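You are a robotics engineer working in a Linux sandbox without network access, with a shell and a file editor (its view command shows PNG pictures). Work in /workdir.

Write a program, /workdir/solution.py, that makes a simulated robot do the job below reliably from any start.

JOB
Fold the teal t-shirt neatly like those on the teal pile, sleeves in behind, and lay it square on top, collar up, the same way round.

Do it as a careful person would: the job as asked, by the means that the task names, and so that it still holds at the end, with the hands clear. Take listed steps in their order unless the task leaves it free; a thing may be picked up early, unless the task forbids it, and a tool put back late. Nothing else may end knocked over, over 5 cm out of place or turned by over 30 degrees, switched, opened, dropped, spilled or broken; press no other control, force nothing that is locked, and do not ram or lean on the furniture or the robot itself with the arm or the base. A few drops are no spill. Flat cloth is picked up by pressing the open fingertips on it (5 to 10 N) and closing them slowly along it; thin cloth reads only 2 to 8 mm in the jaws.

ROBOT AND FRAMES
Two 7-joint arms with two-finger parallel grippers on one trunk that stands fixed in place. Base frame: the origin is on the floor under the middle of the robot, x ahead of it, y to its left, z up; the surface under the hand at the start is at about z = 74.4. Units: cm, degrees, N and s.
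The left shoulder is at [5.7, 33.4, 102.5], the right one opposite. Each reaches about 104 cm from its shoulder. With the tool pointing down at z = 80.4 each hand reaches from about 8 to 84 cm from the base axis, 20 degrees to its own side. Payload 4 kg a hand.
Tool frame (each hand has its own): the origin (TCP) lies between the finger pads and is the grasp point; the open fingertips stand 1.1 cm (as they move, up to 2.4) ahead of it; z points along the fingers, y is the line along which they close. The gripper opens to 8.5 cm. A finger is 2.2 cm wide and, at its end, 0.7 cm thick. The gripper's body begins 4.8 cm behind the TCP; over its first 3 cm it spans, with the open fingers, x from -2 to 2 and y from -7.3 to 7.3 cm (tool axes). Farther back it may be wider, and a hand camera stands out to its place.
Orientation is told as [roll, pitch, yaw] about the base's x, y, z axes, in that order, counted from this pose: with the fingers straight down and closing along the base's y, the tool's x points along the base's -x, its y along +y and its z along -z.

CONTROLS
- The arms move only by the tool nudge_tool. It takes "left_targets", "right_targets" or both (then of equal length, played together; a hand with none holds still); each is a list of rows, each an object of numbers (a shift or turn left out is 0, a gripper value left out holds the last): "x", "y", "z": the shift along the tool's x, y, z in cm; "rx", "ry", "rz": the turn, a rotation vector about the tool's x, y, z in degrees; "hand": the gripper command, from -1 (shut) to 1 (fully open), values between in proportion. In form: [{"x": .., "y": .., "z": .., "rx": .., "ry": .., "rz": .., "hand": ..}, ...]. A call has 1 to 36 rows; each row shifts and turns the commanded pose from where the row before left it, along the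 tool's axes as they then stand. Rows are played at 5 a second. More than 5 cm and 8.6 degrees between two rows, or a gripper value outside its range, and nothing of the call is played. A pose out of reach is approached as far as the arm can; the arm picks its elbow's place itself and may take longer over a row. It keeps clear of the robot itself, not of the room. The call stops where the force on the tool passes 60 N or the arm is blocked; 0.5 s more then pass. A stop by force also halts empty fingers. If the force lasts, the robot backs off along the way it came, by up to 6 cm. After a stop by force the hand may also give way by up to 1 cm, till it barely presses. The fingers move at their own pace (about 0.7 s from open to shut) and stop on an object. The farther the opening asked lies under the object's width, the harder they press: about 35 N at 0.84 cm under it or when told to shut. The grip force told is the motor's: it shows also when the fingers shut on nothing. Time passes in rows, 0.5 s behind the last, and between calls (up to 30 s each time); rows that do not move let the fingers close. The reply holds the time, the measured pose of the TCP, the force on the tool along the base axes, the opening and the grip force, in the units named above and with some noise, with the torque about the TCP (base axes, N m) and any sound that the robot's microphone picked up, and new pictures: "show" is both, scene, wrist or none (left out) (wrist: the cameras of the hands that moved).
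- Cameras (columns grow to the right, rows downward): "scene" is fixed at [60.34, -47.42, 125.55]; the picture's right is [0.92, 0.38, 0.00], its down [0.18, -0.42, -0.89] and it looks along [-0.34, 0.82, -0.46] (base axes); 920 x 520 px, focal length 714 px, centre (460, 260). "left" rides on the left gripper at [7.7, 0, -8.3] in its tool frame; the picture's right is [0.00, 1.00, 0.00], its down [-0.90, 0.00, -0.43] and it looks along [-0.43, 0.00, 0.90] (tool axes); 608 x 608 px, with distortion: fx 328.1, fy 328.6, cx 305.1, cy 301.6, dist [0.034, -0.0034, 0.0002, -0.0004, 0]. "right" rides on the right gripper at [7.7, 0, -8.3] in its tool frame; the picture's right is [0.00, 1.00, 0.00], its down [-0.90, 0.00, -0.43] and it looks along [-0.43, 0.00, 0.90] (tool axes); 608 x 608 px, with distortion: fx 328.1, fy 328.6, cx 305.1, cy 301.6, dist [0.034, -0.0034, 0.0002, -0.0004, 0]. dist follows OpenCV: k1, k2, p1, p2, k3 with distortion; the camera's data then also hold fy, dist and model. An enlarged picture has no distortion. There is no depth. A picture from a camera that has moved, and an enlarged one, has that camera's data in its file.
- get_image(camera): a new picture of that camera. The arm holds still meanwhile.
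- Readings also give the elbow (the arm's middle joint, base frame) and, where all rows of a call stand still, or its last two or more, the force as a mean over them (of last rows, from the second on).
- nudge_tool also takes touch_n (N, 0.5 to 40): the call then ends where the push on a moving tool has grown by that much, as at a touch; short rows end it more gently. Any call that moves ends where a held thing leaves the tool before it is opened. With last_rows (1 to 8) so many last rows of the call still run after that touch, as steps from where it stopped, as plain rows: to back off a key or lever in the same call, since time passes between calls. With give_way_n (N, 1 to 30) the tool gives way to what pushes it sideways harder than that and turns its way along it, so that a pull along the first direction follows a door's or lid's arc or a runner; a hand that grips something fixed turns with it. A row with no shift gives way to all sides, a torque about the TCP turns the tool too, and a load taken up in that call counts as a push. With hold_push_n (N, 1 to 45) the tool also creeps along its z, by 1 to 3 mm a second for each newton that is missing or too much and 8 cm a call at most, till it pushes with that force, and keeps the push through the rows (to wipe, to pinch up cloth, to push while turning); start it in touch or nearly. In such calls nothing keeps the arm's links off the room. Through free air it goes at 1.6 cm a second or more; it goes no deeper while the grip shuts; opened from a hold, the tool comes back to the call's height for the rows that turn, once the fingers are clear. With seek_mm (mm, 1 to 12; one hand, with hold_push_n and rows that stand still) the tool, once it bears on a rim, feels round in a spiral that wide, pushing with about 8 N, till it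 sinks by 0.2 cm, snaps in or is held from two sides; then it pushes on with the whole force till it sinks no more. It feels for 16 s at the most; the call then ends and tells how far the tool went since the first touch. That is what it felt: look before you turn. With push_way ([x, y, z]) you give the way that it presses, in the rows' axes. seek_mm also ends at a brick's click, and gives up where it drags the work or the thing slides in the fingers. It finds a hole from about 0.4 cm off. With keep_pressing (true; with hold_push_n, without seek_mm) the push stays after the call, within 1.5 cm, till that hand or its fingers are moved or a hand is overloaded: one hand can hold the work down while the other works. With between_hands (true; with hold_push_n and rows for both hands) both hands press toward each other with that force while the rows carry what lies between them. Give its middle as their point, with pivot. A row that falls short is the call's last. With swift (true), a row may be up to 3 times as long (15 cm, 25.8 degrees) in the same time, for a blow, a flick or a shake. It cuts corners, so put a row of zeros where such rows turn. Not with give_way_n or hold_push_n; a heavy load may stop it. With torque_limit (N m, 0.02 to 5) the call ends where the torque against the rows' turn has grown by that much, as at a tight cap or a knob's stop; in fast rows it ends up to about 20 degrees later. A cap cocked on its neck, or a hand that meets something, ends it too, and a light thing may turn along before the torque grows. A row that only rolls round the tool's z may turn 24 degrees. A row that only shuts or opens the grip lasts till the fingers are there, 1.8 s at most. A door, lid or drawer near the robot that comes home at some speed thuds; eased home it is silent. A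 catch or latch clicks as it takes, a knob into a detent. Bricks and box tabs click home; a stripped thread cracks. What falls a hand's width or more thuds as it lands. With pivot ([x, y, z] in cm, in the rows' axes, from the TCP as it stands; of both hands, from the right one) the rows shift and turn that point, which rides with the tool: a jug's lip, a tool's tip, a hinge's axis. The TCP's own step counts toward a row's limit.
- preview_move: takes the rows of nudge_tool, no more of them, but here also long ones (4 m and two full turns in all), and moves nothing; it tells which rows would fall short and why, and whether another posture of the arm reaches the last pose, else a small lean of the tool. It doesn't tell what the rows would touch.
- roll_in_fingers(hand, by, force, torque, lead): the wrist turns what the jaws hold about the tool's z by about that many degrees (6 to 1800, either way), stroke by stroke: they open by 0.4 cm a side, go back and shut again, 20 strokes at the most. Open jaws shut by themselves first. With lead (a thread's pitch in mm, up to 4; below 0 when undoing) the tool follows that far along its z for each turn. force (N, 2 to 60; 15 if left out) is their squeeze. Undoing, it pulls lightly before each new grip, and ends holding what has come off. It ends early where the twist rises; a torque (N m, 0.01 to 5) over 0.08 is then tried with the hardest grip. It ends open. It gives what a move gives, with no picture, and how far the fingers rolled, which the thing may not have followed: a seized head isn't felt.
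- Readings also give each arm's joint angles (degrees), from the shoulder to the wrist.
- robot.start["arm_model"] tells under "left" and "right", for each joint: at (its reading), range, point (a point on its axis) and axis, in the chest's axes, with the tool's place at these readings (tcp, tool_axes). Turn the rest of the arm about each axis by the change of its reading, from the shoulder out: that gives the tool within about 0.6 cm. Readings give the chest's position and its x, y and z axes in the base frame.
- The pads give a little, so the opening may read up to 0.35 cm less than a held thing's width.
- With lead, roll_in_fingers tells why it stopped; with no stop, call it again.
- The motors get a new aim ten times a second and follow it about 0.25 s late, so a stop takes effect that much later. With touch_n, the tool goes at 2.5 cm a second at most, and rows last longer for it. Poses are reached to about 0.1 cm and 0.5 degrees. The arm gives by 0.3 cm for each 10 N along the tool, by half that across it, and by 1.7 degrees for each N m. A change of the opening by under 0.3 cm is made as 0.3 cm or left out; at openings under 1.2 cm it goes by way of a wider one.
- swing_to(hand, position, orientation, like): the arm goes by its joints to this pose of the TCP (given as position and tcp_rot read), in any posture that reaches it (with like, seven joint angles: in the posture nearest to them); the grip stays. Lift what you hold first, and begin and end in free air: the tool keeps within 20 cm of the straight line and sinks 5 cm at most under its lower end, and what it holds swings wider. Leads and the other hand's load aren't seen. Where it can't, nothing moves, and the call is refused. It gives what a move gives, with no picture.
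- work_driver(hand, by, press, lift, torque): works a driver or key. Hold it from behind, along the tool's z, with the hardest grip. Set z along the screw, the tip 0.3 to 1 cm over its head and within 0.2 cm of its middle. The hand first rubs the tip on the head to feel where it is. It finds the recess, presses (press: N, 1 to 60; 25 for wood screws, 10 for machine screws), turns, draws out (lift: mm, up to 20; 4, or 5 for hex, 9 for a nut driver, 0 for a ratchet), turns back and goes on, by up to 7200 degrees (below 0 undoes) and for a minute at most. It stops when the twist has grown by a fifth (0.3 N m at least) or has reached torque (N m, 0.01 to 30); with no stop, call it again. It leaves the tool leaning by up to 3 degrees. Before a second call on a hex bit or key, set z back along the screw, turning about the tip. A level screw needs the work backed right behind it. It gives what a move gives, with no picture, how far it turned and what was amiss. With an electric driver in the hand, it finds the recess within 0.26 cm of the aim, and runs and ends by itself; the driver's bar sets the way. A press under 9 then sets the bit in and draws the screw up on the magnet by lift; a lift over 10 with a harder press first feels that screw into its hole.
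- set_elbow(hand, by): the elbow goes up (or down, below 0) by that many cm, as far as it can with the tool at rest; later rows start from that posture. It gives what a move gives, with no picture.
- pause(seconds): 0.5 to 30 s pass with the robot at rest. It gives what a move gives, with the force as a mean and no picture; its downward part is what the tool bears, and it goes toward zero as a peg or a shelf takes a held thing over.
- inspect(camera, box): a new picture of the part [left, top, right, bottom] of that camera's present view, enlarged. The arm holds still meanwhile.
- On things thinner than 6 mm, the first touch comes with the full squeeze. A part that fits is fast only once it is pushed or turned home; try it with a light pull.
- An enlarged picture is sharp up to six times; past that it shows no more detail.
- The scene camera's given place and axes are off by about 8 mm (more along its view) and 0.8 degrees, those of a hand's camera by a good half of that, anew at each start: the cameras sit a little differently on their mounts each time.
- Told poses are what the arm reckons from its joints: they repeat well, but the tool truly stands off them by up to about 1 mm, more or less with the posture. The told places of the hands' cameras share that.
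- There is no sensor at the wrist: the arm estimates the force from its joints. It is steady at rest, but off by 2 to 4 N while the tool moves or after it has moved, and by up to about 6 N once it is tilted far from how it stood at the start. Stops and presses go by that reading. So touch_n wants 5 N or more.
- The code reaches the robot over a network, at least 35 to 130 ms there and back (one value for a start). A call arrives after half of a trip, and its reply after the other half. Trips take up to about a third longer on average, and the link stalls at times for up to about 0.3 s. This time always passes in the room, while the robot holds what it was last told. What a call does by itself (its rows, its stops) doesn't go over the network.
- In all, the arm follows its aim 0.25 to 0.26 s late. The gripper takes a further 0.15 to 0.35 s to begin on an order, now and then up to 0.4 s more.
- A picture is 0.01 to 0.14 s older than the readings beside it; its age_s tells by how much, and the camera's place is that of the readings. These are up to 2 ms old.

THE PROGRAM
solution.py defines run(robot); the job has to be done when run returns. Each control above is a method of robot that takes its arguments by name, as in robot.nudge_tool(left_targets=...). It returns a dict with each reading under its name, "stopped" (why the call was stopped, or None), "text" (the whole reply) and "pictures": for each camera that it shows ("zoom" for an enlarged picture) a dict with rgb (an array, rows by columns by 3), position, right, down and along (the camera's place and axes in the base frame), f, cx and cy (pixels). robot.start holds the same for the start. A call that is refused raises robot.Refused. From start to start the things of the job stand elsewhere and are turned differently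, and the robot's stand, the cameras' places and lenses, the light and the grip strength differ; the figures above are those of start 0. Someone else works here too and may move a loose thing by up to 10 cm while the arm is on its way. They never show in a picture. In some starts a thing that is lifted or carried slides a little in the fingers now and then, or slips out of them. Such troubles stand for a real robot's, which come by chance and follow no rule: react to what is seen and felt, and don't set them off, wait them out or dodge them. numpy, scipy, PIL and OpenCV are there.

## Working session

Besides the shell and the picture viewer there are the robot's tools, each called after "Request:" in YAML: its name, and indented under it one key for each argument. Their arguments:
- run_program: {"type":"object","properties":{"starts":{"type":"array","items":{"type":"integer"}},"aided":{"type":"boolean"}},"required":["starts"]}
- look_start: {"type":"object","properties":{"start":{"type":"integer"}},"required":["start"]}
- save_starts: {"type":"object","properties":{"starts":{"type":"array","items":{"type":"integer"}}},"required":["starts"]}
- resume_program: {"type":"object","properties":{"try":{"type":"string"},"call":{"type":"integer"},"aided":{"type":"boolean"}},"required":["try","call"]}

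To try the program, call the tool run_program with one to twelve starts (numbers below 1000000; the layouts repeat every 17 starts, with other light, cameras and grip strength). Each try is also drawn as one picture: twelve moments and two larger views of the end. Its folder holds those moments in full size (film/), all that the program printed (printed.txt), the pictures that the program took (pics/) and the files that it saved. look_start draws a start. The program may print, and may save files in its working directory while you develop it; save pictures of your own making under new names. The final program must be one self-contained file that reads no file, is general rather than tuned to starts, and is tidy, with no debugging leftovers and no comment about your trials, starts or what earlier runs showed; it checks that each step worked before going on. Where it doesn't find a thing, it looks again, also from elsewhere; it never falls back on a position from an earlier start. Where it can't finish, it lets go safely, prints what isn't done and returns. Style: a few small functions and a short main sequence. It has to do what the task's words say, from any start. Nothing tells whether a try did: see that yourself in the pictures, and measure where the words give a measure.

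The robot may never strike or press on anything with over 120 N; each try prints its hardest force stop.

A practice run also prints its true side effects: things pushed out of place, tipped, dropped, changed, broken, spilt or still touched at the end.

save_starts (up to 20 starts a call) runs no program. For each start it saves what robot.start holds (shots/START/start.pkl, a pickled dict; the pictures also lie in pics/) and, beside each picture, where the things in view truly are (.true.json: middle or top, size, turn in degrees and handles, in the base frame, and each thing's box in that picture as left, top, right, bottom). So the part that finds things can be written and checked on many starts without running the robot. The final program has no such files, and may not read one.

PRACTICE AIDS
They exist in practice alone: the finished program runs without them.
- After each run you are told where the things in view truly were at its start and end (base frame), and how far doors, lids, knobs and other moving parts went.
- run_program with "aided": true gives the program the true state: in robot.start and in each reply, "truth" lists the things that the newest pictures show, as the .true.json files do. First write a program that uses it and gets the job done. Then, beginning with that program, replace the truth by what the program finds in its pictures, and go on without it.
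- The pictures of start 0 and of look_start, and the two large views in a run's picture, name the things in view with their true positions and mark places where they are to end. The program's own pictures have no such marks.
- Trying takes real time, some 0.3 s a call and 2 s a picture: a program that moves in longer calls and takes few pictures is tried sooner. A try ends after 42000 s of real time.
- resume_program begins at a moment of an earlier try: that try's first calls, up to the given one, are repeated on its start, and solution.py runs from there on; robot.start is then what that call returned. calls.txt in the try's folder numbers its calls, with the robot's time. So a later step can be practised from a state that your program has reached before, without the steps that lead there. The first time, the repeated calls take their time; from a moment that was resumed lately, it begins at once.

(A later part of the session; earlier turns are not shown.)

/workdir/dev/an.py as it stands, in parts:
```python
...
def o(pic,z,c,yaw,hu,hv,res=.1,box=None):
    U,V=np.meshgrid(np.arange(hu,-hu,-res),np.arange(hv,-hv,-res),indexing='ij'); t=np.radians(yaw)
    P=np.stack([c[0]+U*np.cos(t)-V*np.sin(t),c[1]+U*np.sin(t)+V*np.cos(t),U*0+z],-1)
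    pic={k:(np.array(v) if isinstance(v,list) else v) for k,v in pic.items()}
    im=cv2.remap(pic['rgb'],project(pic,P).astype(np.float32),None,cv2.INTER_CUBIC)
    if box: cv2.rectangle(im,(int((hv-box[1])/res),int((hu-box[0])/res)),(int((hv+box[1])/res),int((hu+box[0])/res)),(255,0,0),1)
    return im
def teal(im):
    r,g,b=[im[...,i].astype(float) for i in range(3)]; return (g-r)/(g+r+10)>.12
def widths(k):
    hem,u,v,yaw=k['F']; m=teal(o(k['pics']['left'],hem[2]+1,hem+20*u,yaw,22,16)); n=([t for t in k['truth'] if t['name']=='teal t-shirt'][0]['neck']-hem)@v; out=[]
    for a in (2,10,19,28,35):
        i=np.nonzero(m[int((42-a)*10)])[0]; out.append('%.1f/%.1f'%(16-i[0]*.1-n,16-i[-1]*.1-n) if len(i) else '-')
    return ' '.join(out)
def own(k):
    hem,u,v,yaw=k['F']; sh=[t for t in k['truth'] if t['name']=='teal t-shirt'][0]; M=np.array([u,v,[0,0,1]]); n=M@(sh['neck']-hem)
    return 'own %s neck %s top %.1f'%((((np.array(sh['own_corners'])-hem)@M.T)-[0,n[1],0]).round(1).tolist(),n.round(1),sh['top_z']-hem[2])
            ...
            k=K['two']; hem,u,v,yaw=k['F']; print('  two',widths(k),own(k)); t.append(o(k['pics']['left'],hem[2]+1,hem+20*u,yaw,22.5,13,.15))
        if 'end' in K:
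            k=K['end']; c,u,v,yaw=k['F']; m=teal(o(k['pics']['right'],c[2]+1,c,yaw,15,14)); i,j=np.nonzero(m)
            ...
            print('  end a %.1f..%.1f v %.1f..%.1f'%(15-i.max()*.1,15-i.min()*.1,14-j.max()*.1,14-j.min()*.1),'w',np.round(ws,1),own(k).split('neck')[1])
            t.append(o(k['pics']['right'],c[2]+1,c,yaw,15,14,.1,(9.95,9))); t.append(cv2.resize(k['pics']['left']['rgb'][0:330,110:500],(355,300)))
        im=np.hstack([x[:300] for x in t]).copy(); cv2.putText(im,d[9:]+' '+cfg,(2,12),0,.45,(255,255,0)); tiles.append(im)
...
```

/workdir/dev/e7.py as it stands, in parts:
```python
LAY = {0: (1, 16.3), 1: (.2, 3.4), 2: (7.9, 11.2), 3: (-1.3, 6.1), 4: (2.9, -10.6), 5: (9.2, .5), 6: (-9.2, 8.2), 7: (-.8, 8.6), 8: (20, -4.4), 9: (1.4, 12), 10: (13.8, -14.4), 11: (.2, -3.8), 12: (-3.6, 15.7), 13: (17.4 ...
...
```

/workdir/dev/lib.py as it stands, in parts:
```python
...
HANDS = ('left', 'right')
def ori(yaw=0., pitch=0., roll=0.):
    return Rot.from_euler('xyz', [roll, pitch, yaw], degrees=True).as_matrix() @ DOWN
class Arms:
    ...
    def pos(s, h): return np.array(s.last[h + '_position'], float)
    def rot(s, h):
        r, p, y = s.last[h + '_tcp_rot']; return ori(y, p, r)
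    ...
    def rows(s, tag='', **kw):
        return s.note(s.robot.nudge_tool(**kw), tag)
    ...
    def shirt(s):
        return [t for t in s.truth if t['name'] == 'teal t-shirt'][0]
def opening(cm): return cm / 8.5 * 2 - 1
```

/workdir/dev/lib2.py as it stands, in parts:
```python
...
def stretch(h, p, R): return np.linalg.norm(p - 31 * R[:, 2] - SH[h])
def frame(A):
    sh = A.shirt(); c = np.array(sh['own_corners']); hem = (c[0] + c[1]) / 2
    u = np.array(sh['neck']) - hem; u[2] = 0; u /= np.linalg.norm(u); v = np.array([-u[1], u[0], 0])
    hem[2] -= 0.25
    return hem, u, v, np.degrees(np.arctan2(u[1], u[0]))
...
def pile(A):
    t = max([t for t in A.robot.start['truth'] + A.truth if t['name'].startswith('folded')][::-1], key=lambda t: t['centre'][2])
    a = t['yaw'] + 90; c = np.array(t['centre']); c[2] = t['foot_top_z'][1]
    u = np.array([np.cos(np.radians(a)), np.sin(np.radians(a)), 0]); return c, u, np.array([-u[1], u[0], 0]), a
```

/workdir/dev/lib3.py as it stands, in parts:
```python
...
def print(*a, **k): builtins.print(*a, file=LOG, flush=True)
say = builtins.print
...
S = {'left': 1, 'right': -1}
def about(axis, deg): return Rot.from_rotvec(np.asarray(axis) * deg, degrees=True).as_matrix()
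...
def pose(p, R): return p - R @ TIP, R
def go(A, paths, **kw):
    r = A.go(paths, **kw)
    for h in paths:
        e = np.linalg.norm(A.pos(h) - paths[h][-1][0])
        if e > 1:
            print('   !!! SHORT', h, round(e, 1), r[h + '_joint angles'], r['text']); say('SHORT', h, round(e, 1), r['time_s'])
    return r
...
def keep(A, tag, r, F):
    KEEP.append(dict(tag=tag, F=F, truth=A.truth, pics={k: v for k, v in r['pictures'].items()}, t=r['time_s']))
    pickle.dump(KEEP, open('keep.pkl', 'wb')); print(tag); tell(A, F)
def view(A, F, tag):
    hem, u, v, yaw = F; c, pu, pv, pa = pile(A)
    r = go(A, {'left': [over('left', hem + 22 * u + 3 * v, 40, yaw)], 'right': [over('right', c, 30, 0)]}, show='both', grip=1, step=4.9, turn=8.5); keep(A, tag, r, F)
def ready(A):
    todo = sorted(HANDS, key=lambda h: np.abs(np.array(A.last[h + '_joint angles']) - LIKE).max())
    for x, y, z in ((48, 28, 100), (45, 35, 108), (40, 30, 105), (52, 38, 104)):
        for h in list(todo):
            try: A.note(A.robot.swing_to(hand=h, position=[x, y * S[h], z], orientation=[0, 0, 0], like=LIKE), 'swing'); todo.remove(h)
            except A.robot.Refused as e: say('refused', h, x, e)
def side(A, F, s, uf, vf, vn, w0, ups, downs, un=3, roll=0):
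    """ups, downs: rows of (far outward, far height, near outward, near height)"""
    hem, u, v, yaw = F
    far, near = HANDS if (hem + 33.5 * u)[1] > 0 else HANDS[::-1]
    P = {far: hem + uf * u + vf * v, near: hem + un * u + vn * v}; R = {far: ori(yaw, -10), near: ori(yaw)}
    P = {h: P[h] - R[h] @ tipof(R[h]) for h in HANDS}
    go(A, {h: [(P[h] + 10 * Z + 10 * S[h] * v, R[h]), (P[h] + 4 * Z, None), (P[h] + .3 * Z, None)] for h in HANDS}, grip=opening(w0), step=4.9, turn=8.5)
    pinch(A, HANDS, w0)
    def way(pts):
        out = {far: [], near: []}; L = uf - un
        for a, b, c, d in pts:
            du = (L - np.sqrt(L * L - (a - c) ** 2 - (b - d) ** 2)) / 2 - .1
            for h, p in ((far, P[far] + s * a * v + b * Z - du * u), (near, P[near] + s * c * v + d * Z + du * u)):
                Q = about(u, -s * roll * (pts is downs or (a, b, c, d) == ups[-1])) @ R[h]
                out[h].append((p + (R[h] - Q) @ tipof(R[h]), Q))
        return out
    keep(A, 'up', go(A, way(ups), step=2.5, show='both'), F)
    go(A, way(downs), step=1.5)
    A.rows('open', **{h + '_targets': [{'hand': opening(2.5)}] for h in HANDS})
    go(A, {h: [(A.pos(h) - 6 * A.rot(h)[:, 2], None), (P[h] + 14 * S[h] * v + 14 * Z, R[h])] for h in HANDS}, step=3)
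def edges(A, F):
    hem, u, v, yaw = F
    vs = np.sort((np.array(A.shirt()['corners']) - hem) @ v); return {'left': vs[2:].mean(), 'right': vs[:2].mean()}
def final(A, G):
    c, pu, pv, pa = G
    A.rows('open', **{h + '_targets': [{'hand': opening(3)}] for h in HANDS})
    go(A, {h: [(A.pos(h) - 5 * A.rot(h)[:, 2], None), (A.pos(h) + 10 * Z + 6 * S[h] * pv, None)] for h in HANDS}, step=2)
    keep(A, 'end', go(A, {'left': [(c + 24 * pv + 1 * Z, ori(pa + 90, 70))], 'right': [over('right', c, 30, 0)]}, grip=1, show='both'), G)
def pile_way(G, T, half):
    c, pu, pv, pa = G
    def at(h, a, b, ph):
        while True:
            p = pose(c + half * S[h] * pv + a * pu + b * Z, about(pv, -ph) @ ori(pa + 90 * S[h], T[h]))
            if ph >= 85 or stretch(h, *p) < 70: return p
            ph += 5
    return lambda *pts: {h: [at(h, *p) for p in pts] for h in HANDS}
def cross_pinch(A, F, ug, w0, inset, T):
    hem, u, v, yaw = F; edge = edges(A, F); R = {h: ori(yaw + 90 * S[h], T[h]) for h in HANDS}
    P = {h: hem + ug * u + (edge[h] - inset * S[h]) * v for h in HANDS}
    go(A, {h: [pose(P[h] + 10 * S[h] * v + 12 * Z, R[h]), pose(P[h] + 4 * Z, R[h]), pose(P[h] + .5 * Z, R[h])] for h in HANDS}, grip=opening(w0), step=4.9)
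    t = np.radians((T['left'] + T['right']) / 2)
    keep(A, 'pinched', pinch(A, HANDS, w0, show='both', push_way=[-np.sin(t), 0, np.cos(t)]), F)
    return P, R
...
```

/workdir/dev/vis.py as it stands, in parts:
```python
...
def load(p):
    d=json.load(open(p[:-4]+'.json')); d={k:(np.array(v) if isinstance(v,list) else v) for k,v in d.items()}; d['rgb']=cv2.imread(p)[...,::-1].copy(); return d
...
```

```bash
cd /workdir && head -1 dev/e7.py > dev/lib4.py && cat >> dev/lib4.py <<'EOF'
def half_table(A, F, H, f, drag, w0=4, inset=1.8, ug=19, ph1=20):
    hem, u, v, yaw = F; T = {'left': 33, 'right': 33}
    P, R = cross_pinch(A, F, ug, w0, inset, T)
    def way(*pts): return {h: [pose(P[h] + .15 * S[h] * v + a * u + b * Z, about(v, -ph) @ R[h]) for a, b, ph in pts] for h in HANDS}
    keep(A, 'fwd', go(A, way((2.5, 3.5, 0), (H - 1, H, 0), (f, H, 0)), step=2, show='both'), F)
    go(A, way((H - 4, H, 0), (-2, min(H, 7), 10), (-drag + 2, 3, ph1), (-drag, 1.3, ph1)), step=1.5, turn=5)
    A.rows('open', **{h + '_targets': [{'hand': opening(3)}] for h in HANDS})
    go(A, {h: [(A.pos(h) - 5 * A.rot(h)[:, 2], None), (A.pos(h) + 10 * Z + 6 * S[h] * v, R[h])] for h in HANDS}, step=3)
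def shoulders(A, F):
    hem, u, v, yaw = F; sh = A.shirt(); n = (sh['neck'] - hem) @ u
    c = np.array(sh['corners']) - hem; c = c[np.argsort(c @ u)[2:]] @ v
    return n, {'left': c.max(), 'right': c.min()}
def carry_b(A, F, back=3.2, w0=4, inset=1.8):
    hem, u, v, yaw = F; G = pile(A); T = {'left': 42, 'right': 24}
    P, R = cross_pinch(A, F, shoulders(A, F)[0] - back, w0, inset, T); way = pile_way(G, T, (P['left'] - P['right']) @ v / 2 + .15)
    go(A, {h: [pose(P[h] + .15 * S[h] * v + a * u + b * Z, R[h]) for a, b in ((-2, 4), (-10, 16), (-10, 26))] for h in HANDS}, step=2.5)
    keep(A, 'hover', go(A, way((-11, 21, 0)), step=3, turn=6, show='both'), G)
    keep(A, 'laid', go(A, way((-11, 15, 0), (-7, 13, 0), (-1, 7, 0), (3.5, 3, 0), (8.8 - back - 1, 1.3, 0)), step=1.5, turn=5, show='both'), G)
    final(A, G)
def carry_a(A, F, deep, back=3.4, rolls=(45, 35)):
    hem, u, v, yaw = F; G = pile(A); c, pu, pv, pa = G; n = shoulders(A, F)[0]; edge = edges(A, F); roll = dict(zip(HANDS, rolls))
    P = {h: hem + (n - back) * u + (edge[h] - (deep - .4) * S[h]) * v for h in HANDS}; half = (P['left'] - P['right']) @ v / 2 + .3
    def at(p, R, pitch): return p - R @ np.array([1.1 * (pitch > 0), 0, 2.4]), R
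    def rolled(h, a, ax, pitch): return about(ax, -S[h] * roll[h]) @ ori(a, -pitch)
    pitch = {h: next((t for t in range(0, 50, 5) if stretch(h, *at(c + 6 * pu + half * S[h] * pv + 2 * Z, rolled(h, pa, pu, t), t)) < 70), 50) for h in HANDS}; say(pitch)
    w0 = deep + .8
    go(A, {h: [at(P[h] + 12 * S[h] * v + 12 * Z, ori(yaw, -pitch[h]), pitch[h])] for h in HANDS}, grip=opening(w0), step=4.9, turn=8.5)
    for h in HANDS:
        R = ori(yaw, -pitch[h]); p = P[h] + (w0 / 2 - .4) * S[h] * v
        go(A, {h: [at(p + 5 * Z, R, pitch[h]), at(p + .9 * Z, R, pitch[h])]}, step=4)
        ws = np.linspace(w0, 0, 5)[1:]; rows = [{}] * 2
        for w in ws: rows += [{'hand': opening(w)}, {'y': -S[h] * (w0 / 2 - .4) / 4}]
        A.rows('pinch', **{h + '_targets': rows + [{}]}, hold_push_n=7, push_way=(R.T @ -Z).tolist())
        r = go(A, {h: [at(P[h] + 1.5 * Z, R, pitch[h]), at(P[h] + 1.8 * Z, rolled(h, yaw, u, pitch[h]), pitch[h])]}, show='both')
    keep(A, 'pinched', r, F)
    go(A, {h: [at(P[h] + .3 * S[h] * v + a * u + b * Z, rolled(h, yaw, u, pitch[h]), pitch[h]) for a, b in ((-2, 4), (-8, 16), (-8, 26))] for h in HANDS}, step=2.5)
    def way(*pts): return {h: [at(c + a * pu + half * S[h] * pv + b * Z, rolled(h, pa, pu, pitch[h]), pitch[h]) for a, b in pts] for h in HANDS}
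    keep(A, 'hover', go(A, way((-9, 21)), step=3, turn=6, show='both'), G)
    keep(A, 'laid', go(A, way((-9, 15), (-6, 13), (0, 7), (3.5, 3), (8.8 - back, 1.5)), step=1.5, turn=5, show='both'), G)
    A.rows('open', **{h + '_targets': [{'hand': opening(3)}] for h in HANDS})
    go(A, {h: [(A.pos(h) + 5 * S[h] * pv + 2 * Z, None)] for h in HANDS}, step=1.5)
    final(A, G)
EOF
cat > dev/e8.py <<'EOF'
def run(robot):
    A = Arms(robot); F = frame(A); hem, u, v, yaw = F
    lay = min(LAY, key=lambda k: abs(LAY[k][0] - yaw) + abs(LAY[k][1] - hem[1]))
    cfg = {14: (7, 'b'), 6: (7, 3), 8: (7, 4), 3: (9.5, 'b'), 10: (9.5, 3), 0: (9.5, 4), 2: (12, 'b'), 4: (12, 3), 11: (12, 4), 5: (14, 'b'), 7: (14, 3), 12: (14, 4)}
    H, carry = cfg[lay]
    say('cfg', H, carry)
    ready(A); view(A, F, 'flat')
    neck = lambda: (A.shirt()['neck'] - hem) @ v
    up1 = [(-3, 4, -3, 4), (-14, 16, -11, 13)]
    up2 = [(-1, 5, -1, 5), (-3, 11, -3, 9), (-7, 15, -6, 11), (-14, 15, -10, 11.5)]
    down = [(-3.5, 6, -3.5, 6), (1.5, 1.8, 1.5, 1.8), (3, .6, 3, .6)]
    side(A, F, 1, 33, 7.4, 7.7, 3.5, up1, down); view(A, F, 'one'); n = neck()
    side(A, F, -1, 33, n - 8.2, n - 8.3, 3.5, up2, down)
    view(A, F, 'two')
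    f, drag = {7: (13, 17), 9.5: (13, 14), 12: (13, 10), 14: (14, 7)}[H]
    half_table(A, F, H, f, drag); view(A, F, 'half')
    if carry == 'b': carry_b(A, F)
    else: carry_a(A, F, carry)
EOF
python - <<'EOF'
s=open('/workdir/dev/an.py').read()
s=s.replace("        if 'end' in K:","""        if 'half' in K:
            k=K['half']; hem,u,v,yaw=k['F']; n=np.array([t for t in k['truth'] if t['name']=='teal t-shirt'][0]['neck']); im=o(k['pics']['left'],hem[2]+1.2,n-9*u,yaw,15,12); m=teal(im)
            print('  half len %.1f'%(np.ptp(np.nonzero(m.sum(1)>3)[0])*.1),'w',np.round([m[int((15-a)*10)].sum()*.1 for a in (-8,-4,0,4)],1),own(k)); t.append(im)
        if 'end' in K:""")
s=s.replace("r,g,b=[im[...,i].astype(float) for i in range(3)]; return (g-r)/(g+r+10)>.12","""r,g,b=[im[...,i].astype(float) for i in range(3)]; m=cv2.morphologyEx(((g-r)/(g+r+10)>.12).astype(np.uint8),cv2.MORPH_OPEN,np.ones((3,3)))
    n,l,s,_=cv2.connectedComponentsWithStats(m); return l==1+np.argmax(s[1:,4])""").replace("[0:330,110:500],(355,300))","[0:360,130:480],(290,300))")
open('/workdir/dev/an.py','w').write(s)
EOF
cat dev/lib.py dev/lib2.py dev/lib3.py dev/lib4.py dev/e8.py > solution.py; python -m py_compile solution.py; cd dev; python -c "
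from lib import *
R=ori(0,-30); print(R[:,2], R[:,0])"
```

```text
[ 0.5        0.        -0.8660254] [-0.8660254  0.        -0.5      ]
```

Request:
run_program:
  starts: [48,40,42,37,44,51,36,55,62,39,41,46]
  aided: true

```text
start 48: the program ran to its end; ended at 117 s after 32 calls; force stops 0; side effects: none; picture: runs/010_start48/film.png
truly, at the start (base frame, cm): teal t-shirt middle [55.9, -9.3, 73.6], its own corners (two of the hem, then the upper outer ends) [[36.5, 7.2, 73.6], [34.5, -22.9, 73.6], [64.5, -32.9, 73.7], [67.6, 13.0, 73.7]], the middle of its top edge [73.9, -10.5, 73.5], 100% lying open; folded teal t-shirt middle [37.8, -47.2, 78.5], turned -80.0 degrees; folded teal t-shirt middle [37.8, -47.6, 76.4], turned -79.0 degrees; folded teal t-shirt middle [38.2, -46.8, 74.4], turned -81.0 degrees
truly, at the end (base frame, cm): teal t-shirt middle [31.8, -46.4, 78.5], its own corners (two of the hem, then the upper outer ends) [[28.7, -36.0, 73.7], [25.3, -42.8, 73.5], [35.4, -48.8, 79.6], [30.3, -39.4, 74.4]], the middle of its top edge [44.7, -45.6, 79.6], 37% lying open; folded teal t-shirt middle [37.8, -47.2, 78.5], turned -80.0 degrees; folded teal t-shirt middle [37.8, -47.6, 76.4], turned -79.0 degrees; folded teal t-shirt middle [38.2, -46.8, 74.4], turned -81.0 degrees
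cfg 7 b
SHORT left 2.7 78.4
SHORT right 3.7 78.4
SHORT left 7.0 84.1
SHORT right 9.3 84.1

start 40: the program ran to its end; ended at 137 s after 39 calls; force stops 0; side effects: none; picture: runs/010_start40/film.png
truly, at the start (base frame, cm): teal t-shirt middle [53.7, 4.9, 74.3], its own corners (two of the hem, then the upper outer ends) [[35.9, 23.0, 74.2], [31.1, -6.7, 74.3], [60.0, -19.5, 74.3], [67.3, 26.0, 74.3]], the middle of its top edge [71.5, 2.0, 74.2], 100% lying open; folded teal t-shirt middle [44.8, -43.7, 79.1], turned -84.0 degrees; folded teal t-shirt middle [44.7, -44.0, 77.1], turned -83.0 degrees; folded teal t-shirt middle [45.2, -43.4, 75.0], turned -85.0 degrees
truly, at the end (base frame, cm): teal t-shirt middle [39.0, -44.2, 79.2], its own corners (two of the hem, then the upper outer ends) [[30.0, -39.2, 74.2], [27.7, -45.4, 74.2], [40.7, -45.6, 80.2], [41.6, -41.9, 80.2]], the middle of its top edge [53.7, -42.1, 80.3], 40% lying open; folded teal t-shirt middle [44.8, -43.7, 79.1], turned -84.0 degrees; folded teal t-shirt middle [44.7, -44.0, 77.1], turned -83.0 degrees; folded teal t-shirt middle [45.2, -43.4, 75.0], turned -85.0 degrees
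cfg 7 3
SHORT left 7.0 85.5
SHORT right 9.1 85.5
SHORT left 28.5 88.3
SHORT right 51.5 88.3
{'left': 0, 'right': 0}
SHORT left 8.4 133.4
SHORT right 9.2 133.4

start 42: the program ran to its end; ended at 123 s after 39 calls; force stops 0; side effects: none; picture: runs/010_start42/film.png
truly, at the start (base frame, cm): teal t-shirt middle [51.9, 2.6, 73.8], its own corners (two of the hem, then the upper outer ends) [[27.5, 9.8, 73.7], [37.7, -18.5, 73.8], [69.2, -15.6, 73.8], [53.5, 27.7, 73.8]], the middle of its top edge [68.8, 8.8, 73.7], 100% lying open; folded teal t-shirt middle [59.0, -36.4, 78.6], turned -82.0 degrees; folded teal t-shirt middle [59.1, -37.1, 76.5], turned -81.0 degrees; folded teal t-shirt middle [59.6, -36.4, 74.5], turned -83.0 degrees
truly, at the end (base frame, cm): teal t-shirt middle [53.1, -38.0, 78.7], its own corners (two of the hem, then the upper outer ends) [[42.8, -34.0, 73.7], [41.9, -40.5, 73.7], [55.3, -36.5, 79.7], [53.7, -37.4, 80.2]], the middle of its top edge [67.6, -36.0, 79.8], 37% lying open; folded teal t-shirt middle [59.0, -36.4, 78.6], turned -82.0 degrees; folded teal t-shirt middle [59.1, -37.1, 76.5], turned -81.0 degrees; folded teal t-shirt middle [59.6, -36.4, 74.5], turned -83.0 degrees
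cfg 7 4
SHORT left 6.8 76.5
SHORT right 5.4 76.5
SHORT left 11.4 79.4
SHORT right 9.2 79.4
{'left': 0, 'right': 0}
SHORT left 2.7 116.8
SHORT right 4.1 116.8
SHORT left 8.4 119.3
SHORT right 10.1 119.3

start 37: the program ran to its end; ended at 114 s after 32 calls; force stops 0; side effects: none; picture: runs/010_start37/film.png
truly, at the start (base frame, cm): teal t-shirt middle [52.8, 5.6, 73.8], its own corners (two of the hem, then the upper outer ends) [[32.6, 21.1, 73.7], [32.0, -9.0, 73.8], [62.4, -17.6, 73.8], [63.4, 28.4, 73.8]], the middle of its top edge [70.8, 5.2, 73.7], 100% lying open; folded teal t-shirt middle [38.7, -40.7, 78.6], turned -96.0 degrees; folded teal t-shirt middle [38.6, -41.4, 76.5], turned -95.0 degrees; folded teal t-shirt middle [39.1, -40.9, 74.5], turned -97.0 degrees
truly, at the end (base frame, cm): teal t-shirt middle [33.2, -38.0, 78.6], its own corners (two of the hem, then the upper outer ends) [[29.6, -22.4, 74.1], [29.0, -28.5, 73.7], [31.9, -50.8, 73.6], [35.4, -30.1, 73.6]], the middle of its top edge [45.8, -42.9, 79.8], 42% lying open; folded teal t-shirt middle [38.7, -40.7, 78.6], turned -96.0 degrees; folded teal t-shirt middle [38.6, -41.4, 76.5], turned -95.0 degrees; folded teal t-shirt middle [39.1, -40.9, 74.5], turned -97.0 degrees
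cfg 9.5 b
SHORT left 1.9 72.4
SHORT right 1.5 72.4
SHORT left 9.2 78.0
SHORT right 7.0 78.0

start 44: the program ran to its end; ended at 121 s after 39 calls; force stops 0; side effects: none; picture: runs/010_start44/film.png
truly, at the start (base frame, cm): teal t-shirt middle [54.5, -9.5, 75.1], its own corners (two of the hem, then the upper outer ends) [[31.0, 0.2, 75.1], [38.2, -29.0, 75.2], [69.8, -29.4, 75.2], [58.8, 15.3, 75.2]], the middle of its top edge [72.0, -5.2, 75.1], 100% lying open; folded teal t-shirt middle [54.7, -44.6, 80.0], turned -84.0 degrees; folded teal t-shirt middle [54.7, -45.0, 77.9], turned -83.0 degrees; folded teal t-shirt middle [55.2, -44.3, 75.9], turned -86.0 degrees
truly, at the end (base frame, cm): teal t-shirt middle [48.7, -45.9, 80.2], its own corners (two of the hem, then the upper outer ends) [[39.5, -42.7, 75.1], [40.3, -46.1, 75.0], [49.5, -45.1, 81.1], [51.7, -44.5, 81.1]], the middle of its top edge [62.7, -43.5, 81.2], 39% lying open; folded teal t-shirt middle [54.7, -44.6, 80.0], turned -84.0 degrees; folded teal t-shirt middle [54.7, -45.0, 77.9], turned -83.0 degrees; folded teal t-shirt middle [55.2, -44.3, 75.9], turned -85.0 degrees
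cfg 9.5 3
{'left': 5, 'right': 0}
SHORT right 1.4 114.5
SHORT left 4.0 116.9
SHORT right 4.9 116.9
SHORT left 10.1 118.4
SHORT right 10.9 118.4

start 51: the program ran to its end; ended at 131 s after 39 calls; force stops 0; side effects: none; picture: runs/010_start51/film.png
truly, at the start (base frame, cm): teal t-shirt middle [52.0, 16.7, 73.3], its own corners (two of the hem, then the upper outer ends) [[31.3, 31.4, 73.3], [31.8, 1.2, 73.3], [62.5, -6.2, 73.4], [61.7, 39.9, 73.4]], the middle of its top edge [70.0, 17.0, 73.2], 100% lying open; folded teal t-shirt middle [52.4, -32.5, 78.2], turned -103.0 degrees; folded teal t-shirt middle [51.9, -33.3, 76.1], turned -102.0 degrees; folded teal t-shirt middle [52.5, -32.8, 74.1], turned -104.0 degrees
truly, at the end (base frame, cm): teal t-shirt middle [46.8, -31.5, 78.4], its own corners (two of the hem, then the upper outer ends) [[36.0, -26.3, 73.2], [34.8, -33.1, 73.2], [49.5, -35.6, 79.3], [52.0, -32.8, 79.4]], the middle of its top edge [61.0, -34.2, 79.3], 39% lying open; folded teal t-shirt middle [52.4, -32.5, 78.2], turned -103.0 degrees; folded teal t-shirt middle [51.9, -33.3, 76.1], turned -102.0 degrees; folded teal t-shirt middle [52.5, -32.8, 74.1], turned -104.0 degrees
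cfg 9.5 4
SHORT left 1.3 82.5
{'left': 5, 'right': 0}

start 36: the program ran to its end; ended at 104 s after 32 calls; force stops 0; side effects: none; picture: runs/010_start36/film.png
truly, at the start (base frame, cm): teal t-shirt middle [51.3, 14.0, 74.3], its own corners (two of the hem, then the upper outer ends) [[29.0, 26.1, 74.2], [33.1, -3.7, 74.3], [64.5, -7.4, 74.3], [58.2, 38.2, 74.3]], the middle of its top edge [69.2, 16.5, 74.2], 100% lying open; folded teal t-shirt middle [39.8, -28.4, 79.1], turned -74.0 degrees; folded teal t-shirt middle [39.8, -28.7, 77.1], turned -73.0 degrees; folded teal t-shirt middle [40.2, -28.0, 75.0], turned -75.0 degrees
truly, at the end (base frame, cm): teal t-shirt middle [35.2, -26.0, 80.7], its own corners (two of the hem, then the upper outer ends) [[31.9, -15.1, 74.5], [35.6, -19.7, 75.1], [38.5, -25.1, 81.2], [34.6, -29.4, 80.7]], the middle of its top edge [46.5, -26.5, 80.3], 31% lying open; folded teal t-shirt middle [39.8, -28.4, 79.1], turned -74.0 degrees; folded teal t-shirt middle [39.8, -28.7, 77.1], turned -73.0 degrees; folded teal t-shirt middle [40.2, -28.0, 75.0], turned -75.0 degrees
cfg 12 b
SHORT left 3.1 65.5
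SHORT right 2.7 65.5
SHORT left 5.5 71.9
SHORT right 4.6 71.9

start 55: the program ran to its end; ended at 122 s after 39 calls; force stops 0; side effects: none; picture: runs/010_start55/film.png
truly, at the start (base frame, cm): teal t-shirt middle [51.9, -9.6, 74.9], its own corners (two of the hem, then the upper outer ends) [[30.7, 4.4, 74.8], [32.2, -25.7, 74.9], [63.2, -32.1, 74.9], [60.8, 13.9, 74.9]], the middle of its top edge [69.9, -8.7, 74.8], 100% lying open; folded teal t-shirt middle [44.7, -51.6, 79.7], turned -116.0 degrees; folded teal t-shirt middle [44.0, -52.2, 77.7], turned -114.0 degrees; folded teal t-shirt middle [44.8, -51.8, 75.6], turned -117.0 degrees
truly, at the end (base frame, cm): teal t-shirt middle [39.2, -49.3, 79.5], its own corners (two of the hem, then the upper outer ends) [[33.2, -40.7, 74.8], [28.5, -46.0, 74.8], [39.3, -51.3, 80.8], [42.5, -48.4, 80.8]], the middle of its top edge [52.9, -55.1, 80.9], 43% lying open; folded teal t-shirt middle [44.8, -51.6, 79.7], turned -116.0 degrees; folded teal t-shirt middle [44.0, -52.2, 77.7], turned -114.0 degrees; folded teal t-shirt middle [44.8, -51.8, 75.6], turned -117.0 degrees
cfg 12 3
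{'left': 30, 'right': 0}

start 62: the program ran to its end; ended at 137 s after 39 calls; force stops 0; side effects: none; picture: runs/010_start62/film.png
truly, at the start (base frame, cm): teal t-shirt middle [45.2, -3.7, 74.4], its own corners (two of the hem, then the upper outer ends) [[24.7, 11.3, 74.4], [24.7, -18.8, 74.5], [55.3, -26.7, 74.5], [55.2, 19.4, 74.5]], the middle of its top edge [63.2, -3.6, 74.4], 100% lying open; folded teal t-shirt middle [36.8, -37.5, 79.3], turned -88.0 degrees; folded teal t-shirt middle [36.8, -37.9, 77.2], turned -87.0 degrees; folded teal t-shirt middle [37.3, -37.3, 75.2], turned -89.0 degrees
truly, at the end (base frame, cm): teal t-shirt middle [31.3, -35.8, 80.2], its own corners (two of the hem, then the upper outer ends) [[25.9, -24.2, 75.5], [30.9, -27.5, 78.9], [34.2, -38.0, 81.0], [33.2, -35.5, 80.4]], the middle of its top edge [45.4, -37.1, 80.5], 34% lying open; folded teal t-shirt middle [36.8, -37.5, 79.3], turned -88.0 degrees; folded teal t-shirt middle [36.8, -37.9, 77.2], turned -87.0 degrees; folded teal t-shirt middle [37.3, -37.3, 75.2], turned -89.0 degrees
cfg 12 4
SHORT left 3.9 77.9
SHORT right 4.4 77.9
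SHORT left 6.9 83.1
SHORT right 8.5 83.1
{'left': 0, 'right': 0}

start 39: the program ran to its end; ended at 102 s after 32 calls; force stops 0; side effects: none; picture: runs/010_start39/film.png
truly, at the start (base frame, cm): teal t-shirt middle [52.2, 3.7, 73.9], its own corners (two of the hem, then the upper outer ends) [[29.6, 15.3, 73.8], [34.3, -14.4, 73.9], [65.8, -17.4, 73.9], [58.5, 28.0, 73.9]], the middle of its top edge [70.0, 6.5, 73.8], 100% lying open; folded teal t-shirt middle [46.4, -42.4, 78.7], turned -69.0 degrees; folded teal t-shirt middle [46.5, -42.8, 76.6], turned -68.0 degrees; folded teal t-shirt middle [46.8, -41.9, 74.6], turned -71.0 degrees
truly, at the end (base frame, cm): teal t-shirt middle [41.5, -41.8, 79.6], its own corners (two of the hem, then the upper outer ends) [[34.6, -32.1, 74.5], [42.9, -32.1, 78.9], [43.5, -44.3, 80.6], [45.9, -43.0, 80.3]], the middle of its top edge [51.9, -40.8, 79.9], 35% lying open; folded teal t-shirt middle [46.4, -42.4, 78.7], turned -69.0 degrees; folded teal t-shirt middle [46.5, -42.8, 76.6], turned -68.0 degrees; folded teal t-shirt middle [46.8, -41.9, 74.6], turned -71.0 degrees
cfg 14 b

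start 41: the program ran to its end; ended at 136 s after 39 calls; force stops 0; side effects: none; picture: runs/010_start41/film.png
truly, at the start (base frame, cm): teal t-shirt middle [51.3, 8.4, 74.9], its own corners (two of the hem, then the upper outer ends) [[31.0, 23.7, 74.9], [30.6, -6.4, 75.0], [61.1, -14.8, 75.0], [61.7, 31.3, 75.0]], the middle of its top edge [69.3, 8.1, 74.9], 100% lying open; folded teal t-shirt middle [43.4, -35.9, 79.8], turned -127.0 degrees; folded teal t-shirt middle [42.3, -36.1, 77.7], turned -126.0 degrees; folded teal t-shirt middle [43.1, -35.8, 75.7], turned -129.0 degrees
truly, at the end (base frame, cm): teal t-shirt middle [38.5, -32.8, 79.9], its own corners (two of the hem, then the upper outer ends) [[33.2, -22.6, 74.9], [28.6, -29.4, 74.8], [40.4, -34.7, 80.9], [41.8, -31.9, 81.1]], the middle of its top edge [50.5, -41.2, 81.0], 42% lying open; folded teal t-shirt middle [43.4, -35.9, 79.8], turned -127.0 degrees; folded teal t-shirt middle [42.3, -36.1, 77.7], turned -126.0 degrees; folded teal t-shirt middle [43.1, -35.8, 75.7], turned -129.0 degrees
cfg 14 3
{'left': 15, 'right': 0}
SHORT left 10.0 135.6
SHORT right 8.8 135.6

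start 46: the program ran to its end; ended at 131 s after 39 calls; force stops 0; side effects: none; picture: runs/010_start46/film.png
truly, at the start (base frame, cm): teal t-shirt middle [49.3, 14.5, 74.9], its own corners (two of the hem, then the upper outer ends) [[29.8, 30.7, 74.9], [28.0, 0.7, 74.9], [58.0, -9.1, 75.0], [60.8, 36.8, 75.0]], the middle of its top edge [67.3, 13.3, 74.9], 100% lying open; folded teal t-shirt middle [47.8, -29.9, 79.8], turned -57.0 degrees; folded teal t-shirt middle [47.9, -31.1, 77.7], turned -56.0 degrees; folded teal t-shirt middle [48.0, -30.1, 75.7], turned -59.0 degrees
truly, at the end (base frame, cm): teal t-shirt middle [43.5, -30.2, 81.3], its own corners (two of the hem, then the upper outer ends) [[32.7, -21.0, 76.4], [41.3, -22.8, 78.9], [47.0, -31.8, 80.9], [44.2, -28.4, 81.0]], the middle of its top edge [55.1, -24.7, 80.9], 34% lying open; folded teal t-shirt middle [47.8, -29.9, 79.8], turned -57.0 degrees; folded teal t-shirt middle [47.9, -31.1, 77.7], turned -56.0 degrees; folded teal t-shirt middle [48.0, -30.1, 75.7], turned -59.0 degrees
cfg 14 4
{'left': 0, 'right': 0}
SHORT left 2.7 125.6
SHORT right 4.0 125.6
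SHORT left 10.0 127.2
SHORT right 10.9 127.2
```

```bash
cd /workdir; python - <<'EOF'
import sys; sys.path.insert(0,'dev')
from an import *
T=[]
for s in (48,40,42,37,44,51,36,55,62,39,41,46):
    K={k['tag']:k for k in pickle.load(open(f'runs/010_start{s}/keep.pkl','rb'))}
    k=K['half']; hem,u,v,yaw=k['F']; n=np.array([t for t in k['truth'] if t['name']=='teal t-shirt'][0]['neck']); im=o(k['pics']['left'],hem[2]+1.2,n-13*u,yaw,18,13); T.append(im)
    print(s,widths(K['two']),'|',own(k))
cv2.imwrite('/tmp/a.png',np.vstack([np.hstack(T[:6]),np.hstack(T[6:])])[...,::-1])
EOF
```

```text
48 7.6/-7.6 7.7/-7.9 7.7/-8.0 7.9/-8.1 8.1/-8.1 | own [[2.0, 0.5, 0.2], [2.4, -5.5, 0.2], [14.3, 4.3, 0.6], [14.0, -5.1, 0.2]] neck [21.7  1.2  0.2] top 4.8
40 7.7/-8.4 7.2/-8.4 6.8/-8.6 6.8/-8.7 7.1/-8.7 | own [[3.5, 2.9, 0.2], [3.8, -4.0, 0.2], [12.6, 3.0, 0.7], [11.9, -3.5, 0.3]] neck [19.4  0.8  0.2] top 3.7
42 8.1/-8.0 7.9/-8.1 7.7/-8.2 7.8/-8.1 8.2/-7.8 | own [[7.4, 5.6, 0.2], [6.7, -0.9, 0.2], [16.8, 5.2, 0.8], [15.8, -3.9, 0.2]] neck [24.1 -0.9  0.2] top 4.6
37 8.8/-7.2 8.8/-7.3 8.4/-7.5 8.3/-7.6 8.4/-7.0 | own [[8.9, 3.5, 0.2], [9.8, -3.3, 0.1], [16.8, 5.3, 0.9], [16.7, -3.5, 1.1]] neck [23.9 -0.5  0.2] top 3.6
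44 7.0/-8.1 6.7/-8.2 6.6/-8.5 6.6/-8.7 7.0/-9.0 | own [[8.0, 1.6, 0.1], [8.6, -1.2, 0.1], [16.2, 5.6, 0.8], [16.0, -5.7, 0.1]] neck [22.6  1.   0.2] top 3.6
51 7.2/-8.3 7.3/-8.3 7.6/-8.3 7.7/-8.2 8.2/-8.0 | own [[9.0, 3.6, 0.2], [8.7, -3.4, 0.2], [15.8, 3.4, 1.5], [15.5, -4.6, 0.8]] neck [22.2  0.3  0.2] top 3.9
36 7.6/-8.0 7.5/-8.2 7.3/-8.4 7.3/-8.4 7.4/-8.5 | own [[16.5, 4.0, 0.2], [16.9, -1.1, 0.2], [22.2, 4.8, 1.4], [21.2, -4.5, 1.2]] neck [28.4  0.4  0.2] top 3.8
55 8.8/-7.6 8.6/-7.6 8.3/-7.9 8.3/-7.8 8.7/-7.8 | own [[15.3, 3.3, 0.2], [15.9, -4.2, 0.2], [20.3, 4.5, 1.8], [20.2, -4.1, 1.1]] neck [26.   0.5  0.2] top 3.8
62 8.1/-7.3 7.9/-7.7 7.8/-8.1 7.8/-8.3 8.0/-8.6 | own [[16.3, 3.1, 0.2], [18.3, -0.9, 0.1], [23.2, 4.3, 0.7], [22.9, -4.0, 1.1]] neck [29.5  0.1  0.2] top 4.6
39 8.1/-7.1 8.0/-7.4 7.8/-7.7 7.5/-7.9 7.6/-8.2 | own [[20.0, 3.4, 0.2], [19.8, -3.2, 0.1], [24.1, 4.0, 1.6], [23.2, -3.3, 1.2]] neck [29.   0.2  0.2] top 3.5
41 7.3/-7.1 7.1/-7.3 7.0/-7.5 7.1/-7.6 7.5/-7.7 | own [[20.7, 5.0, 0.1], [21.5, -2.0, 0.1], [24.4, 4.9, 2.0], [22.7, -3.3, 1.9]] neck [28.9 -0.   0.2] top 3.6
46 7.9/-7.6 8.0/-7.6 8.0/-7.7 8.2/-7.7 8.2/-7.5 | own [[20.1, 3.1, 0.1], [19.6, -4.5, 0.1], [24.6, 3.5, 0.9], [23.5, -3.3, 0.6]] neck [29.2  0.6  0.2] top 3.9
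```

View /tmp/a.png

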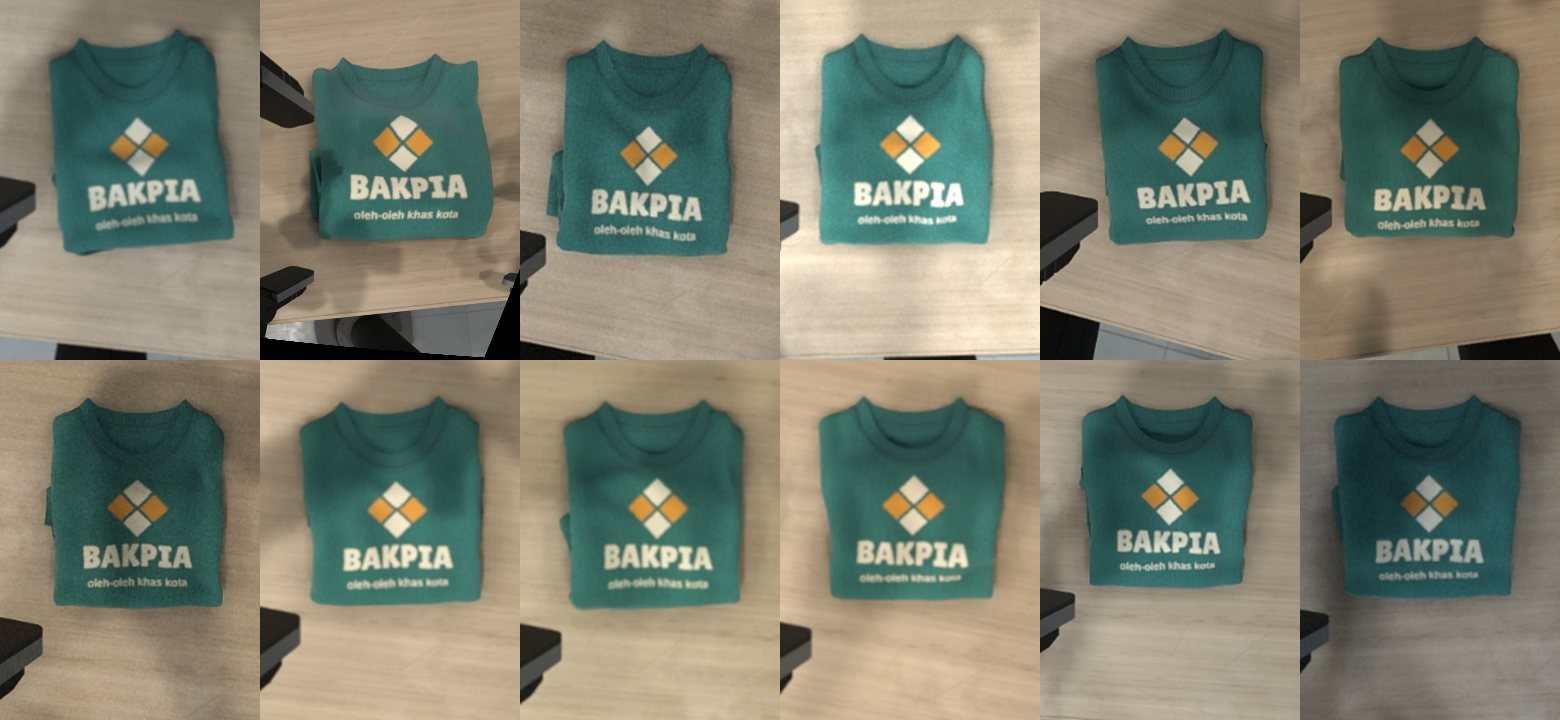

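```bash
cd /workdir && cat >> dev/lib4.py <<'EOF'
def half_C(A, F, w0, inset, lay, rot, spread, ug=18.8):
    hem, u, v, yaw = F; G = pile(A); T = dict(zip(HANDS, (42, 24) if inset < 2 else (45, 30)))
    P, R = cross_pinch(A, F, ug, w0, inset, T); half = (P['left'] - P['right']) @ v / 2
    T2 = {h: T[h] + rot for h in HANDS}; R2 = {h: ori(yaw + 90 * S[h], T2[h]) for h in HANDS}; sp = spread - 1.4 * np.radians(rot)
    way = pile_way(G, T2, half + sp); way0 = pile_way(G, T, half + .2); L = ug - w0 / 2; aend = -10.1 + w0 / 2
    go(A, {h: [pose(P[h] + sp * S[h] * v + a * u + b * Z, about(v, -ph) @ R2[h]) for a, b, ph in ((1, 6, 0), (4, 16, 0), (4, 26, 0))] for h in HANDS}, step=2.5)
    keep(A, 'hover', go(A, way((12, 21, 0)), step=3, turn=6, show='both'), G)
    if lay == 'arc': pts = (12, L - 1, 0), (4, L - 1, 0), (-2, .72 * L, 0), (aend + 1.5, 6, 0)
    else: pts = (12, L - 1, 0), (7, L - 1, 0), (2, 9, 0), (-3, 4, 0)
    a, b = way(*pts), way0((aend, 1.4, 0))
    keep(A, 'laid', go(A, {h: a[h] + b[h] for h in HANDS}, step=1.5, turn=5, show='both'), G)
    final(A, G)
def strip(A, F, a, b, c, d):
    hem, u, v, yaw = F
    ready(A); view(A, F, 'flat')
    neck = lambda: (A.shirt()['neck'] - hem) @ v
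    up1 = [(-3, 4, -3, 4), (-14, 16.5, -11, 13)]
    up2 = [(-1, 5, -1, 5), (-4, 11, -3, 9), (-8, 15, -6, 11), (-14, 15.3, -10, 11.5)]
    down = [(-3.5, 6, -3.5, 6), (1.5, 1.8, 1.5, 1.8), (3, .6, 3, .6)]
    side(A, F, 1, 33, a, b, 3.5, up1, down); view(A, F, 'one'); n = neck()
    side(A, F, -1, 33.5, n - c, n - d, 3.5, up2, down)
    view(A, F, 'two')
EOF
cat > dev/e9.py <<'EOF'
def run(robot):
    A = Arms(robot); F = frame(A); hem, u, v, yaw = F
    lay = min(LAY, key=lambda k: abs(LAY[k][0] - yaw) + abs(LAY[k][1] - hem[1]))
    combos = [(i, l, r, s) for i, s in ((1.5, .2), (3, .2), (2.2, .8)) for l in ('arc', 'peel') for r in (0, 14)]
    cfg = dict(zip((0, 1, 2, 3, 5, 6, 9, 11, 12, 13, 14, 15), combos))[lay]
    say('cfg', *cfg)
    strip(A, F, 6.8, 7.8, 7.5, 8.4)
    half_C(A, F, 5, *cfg)
EOF
cat dev/lib.py dev/lib2.py dev/lib3.py dev/lib4.py dev/e9.py > solution.py; python -m py_compile solution.py
```

```text
(no output)
```

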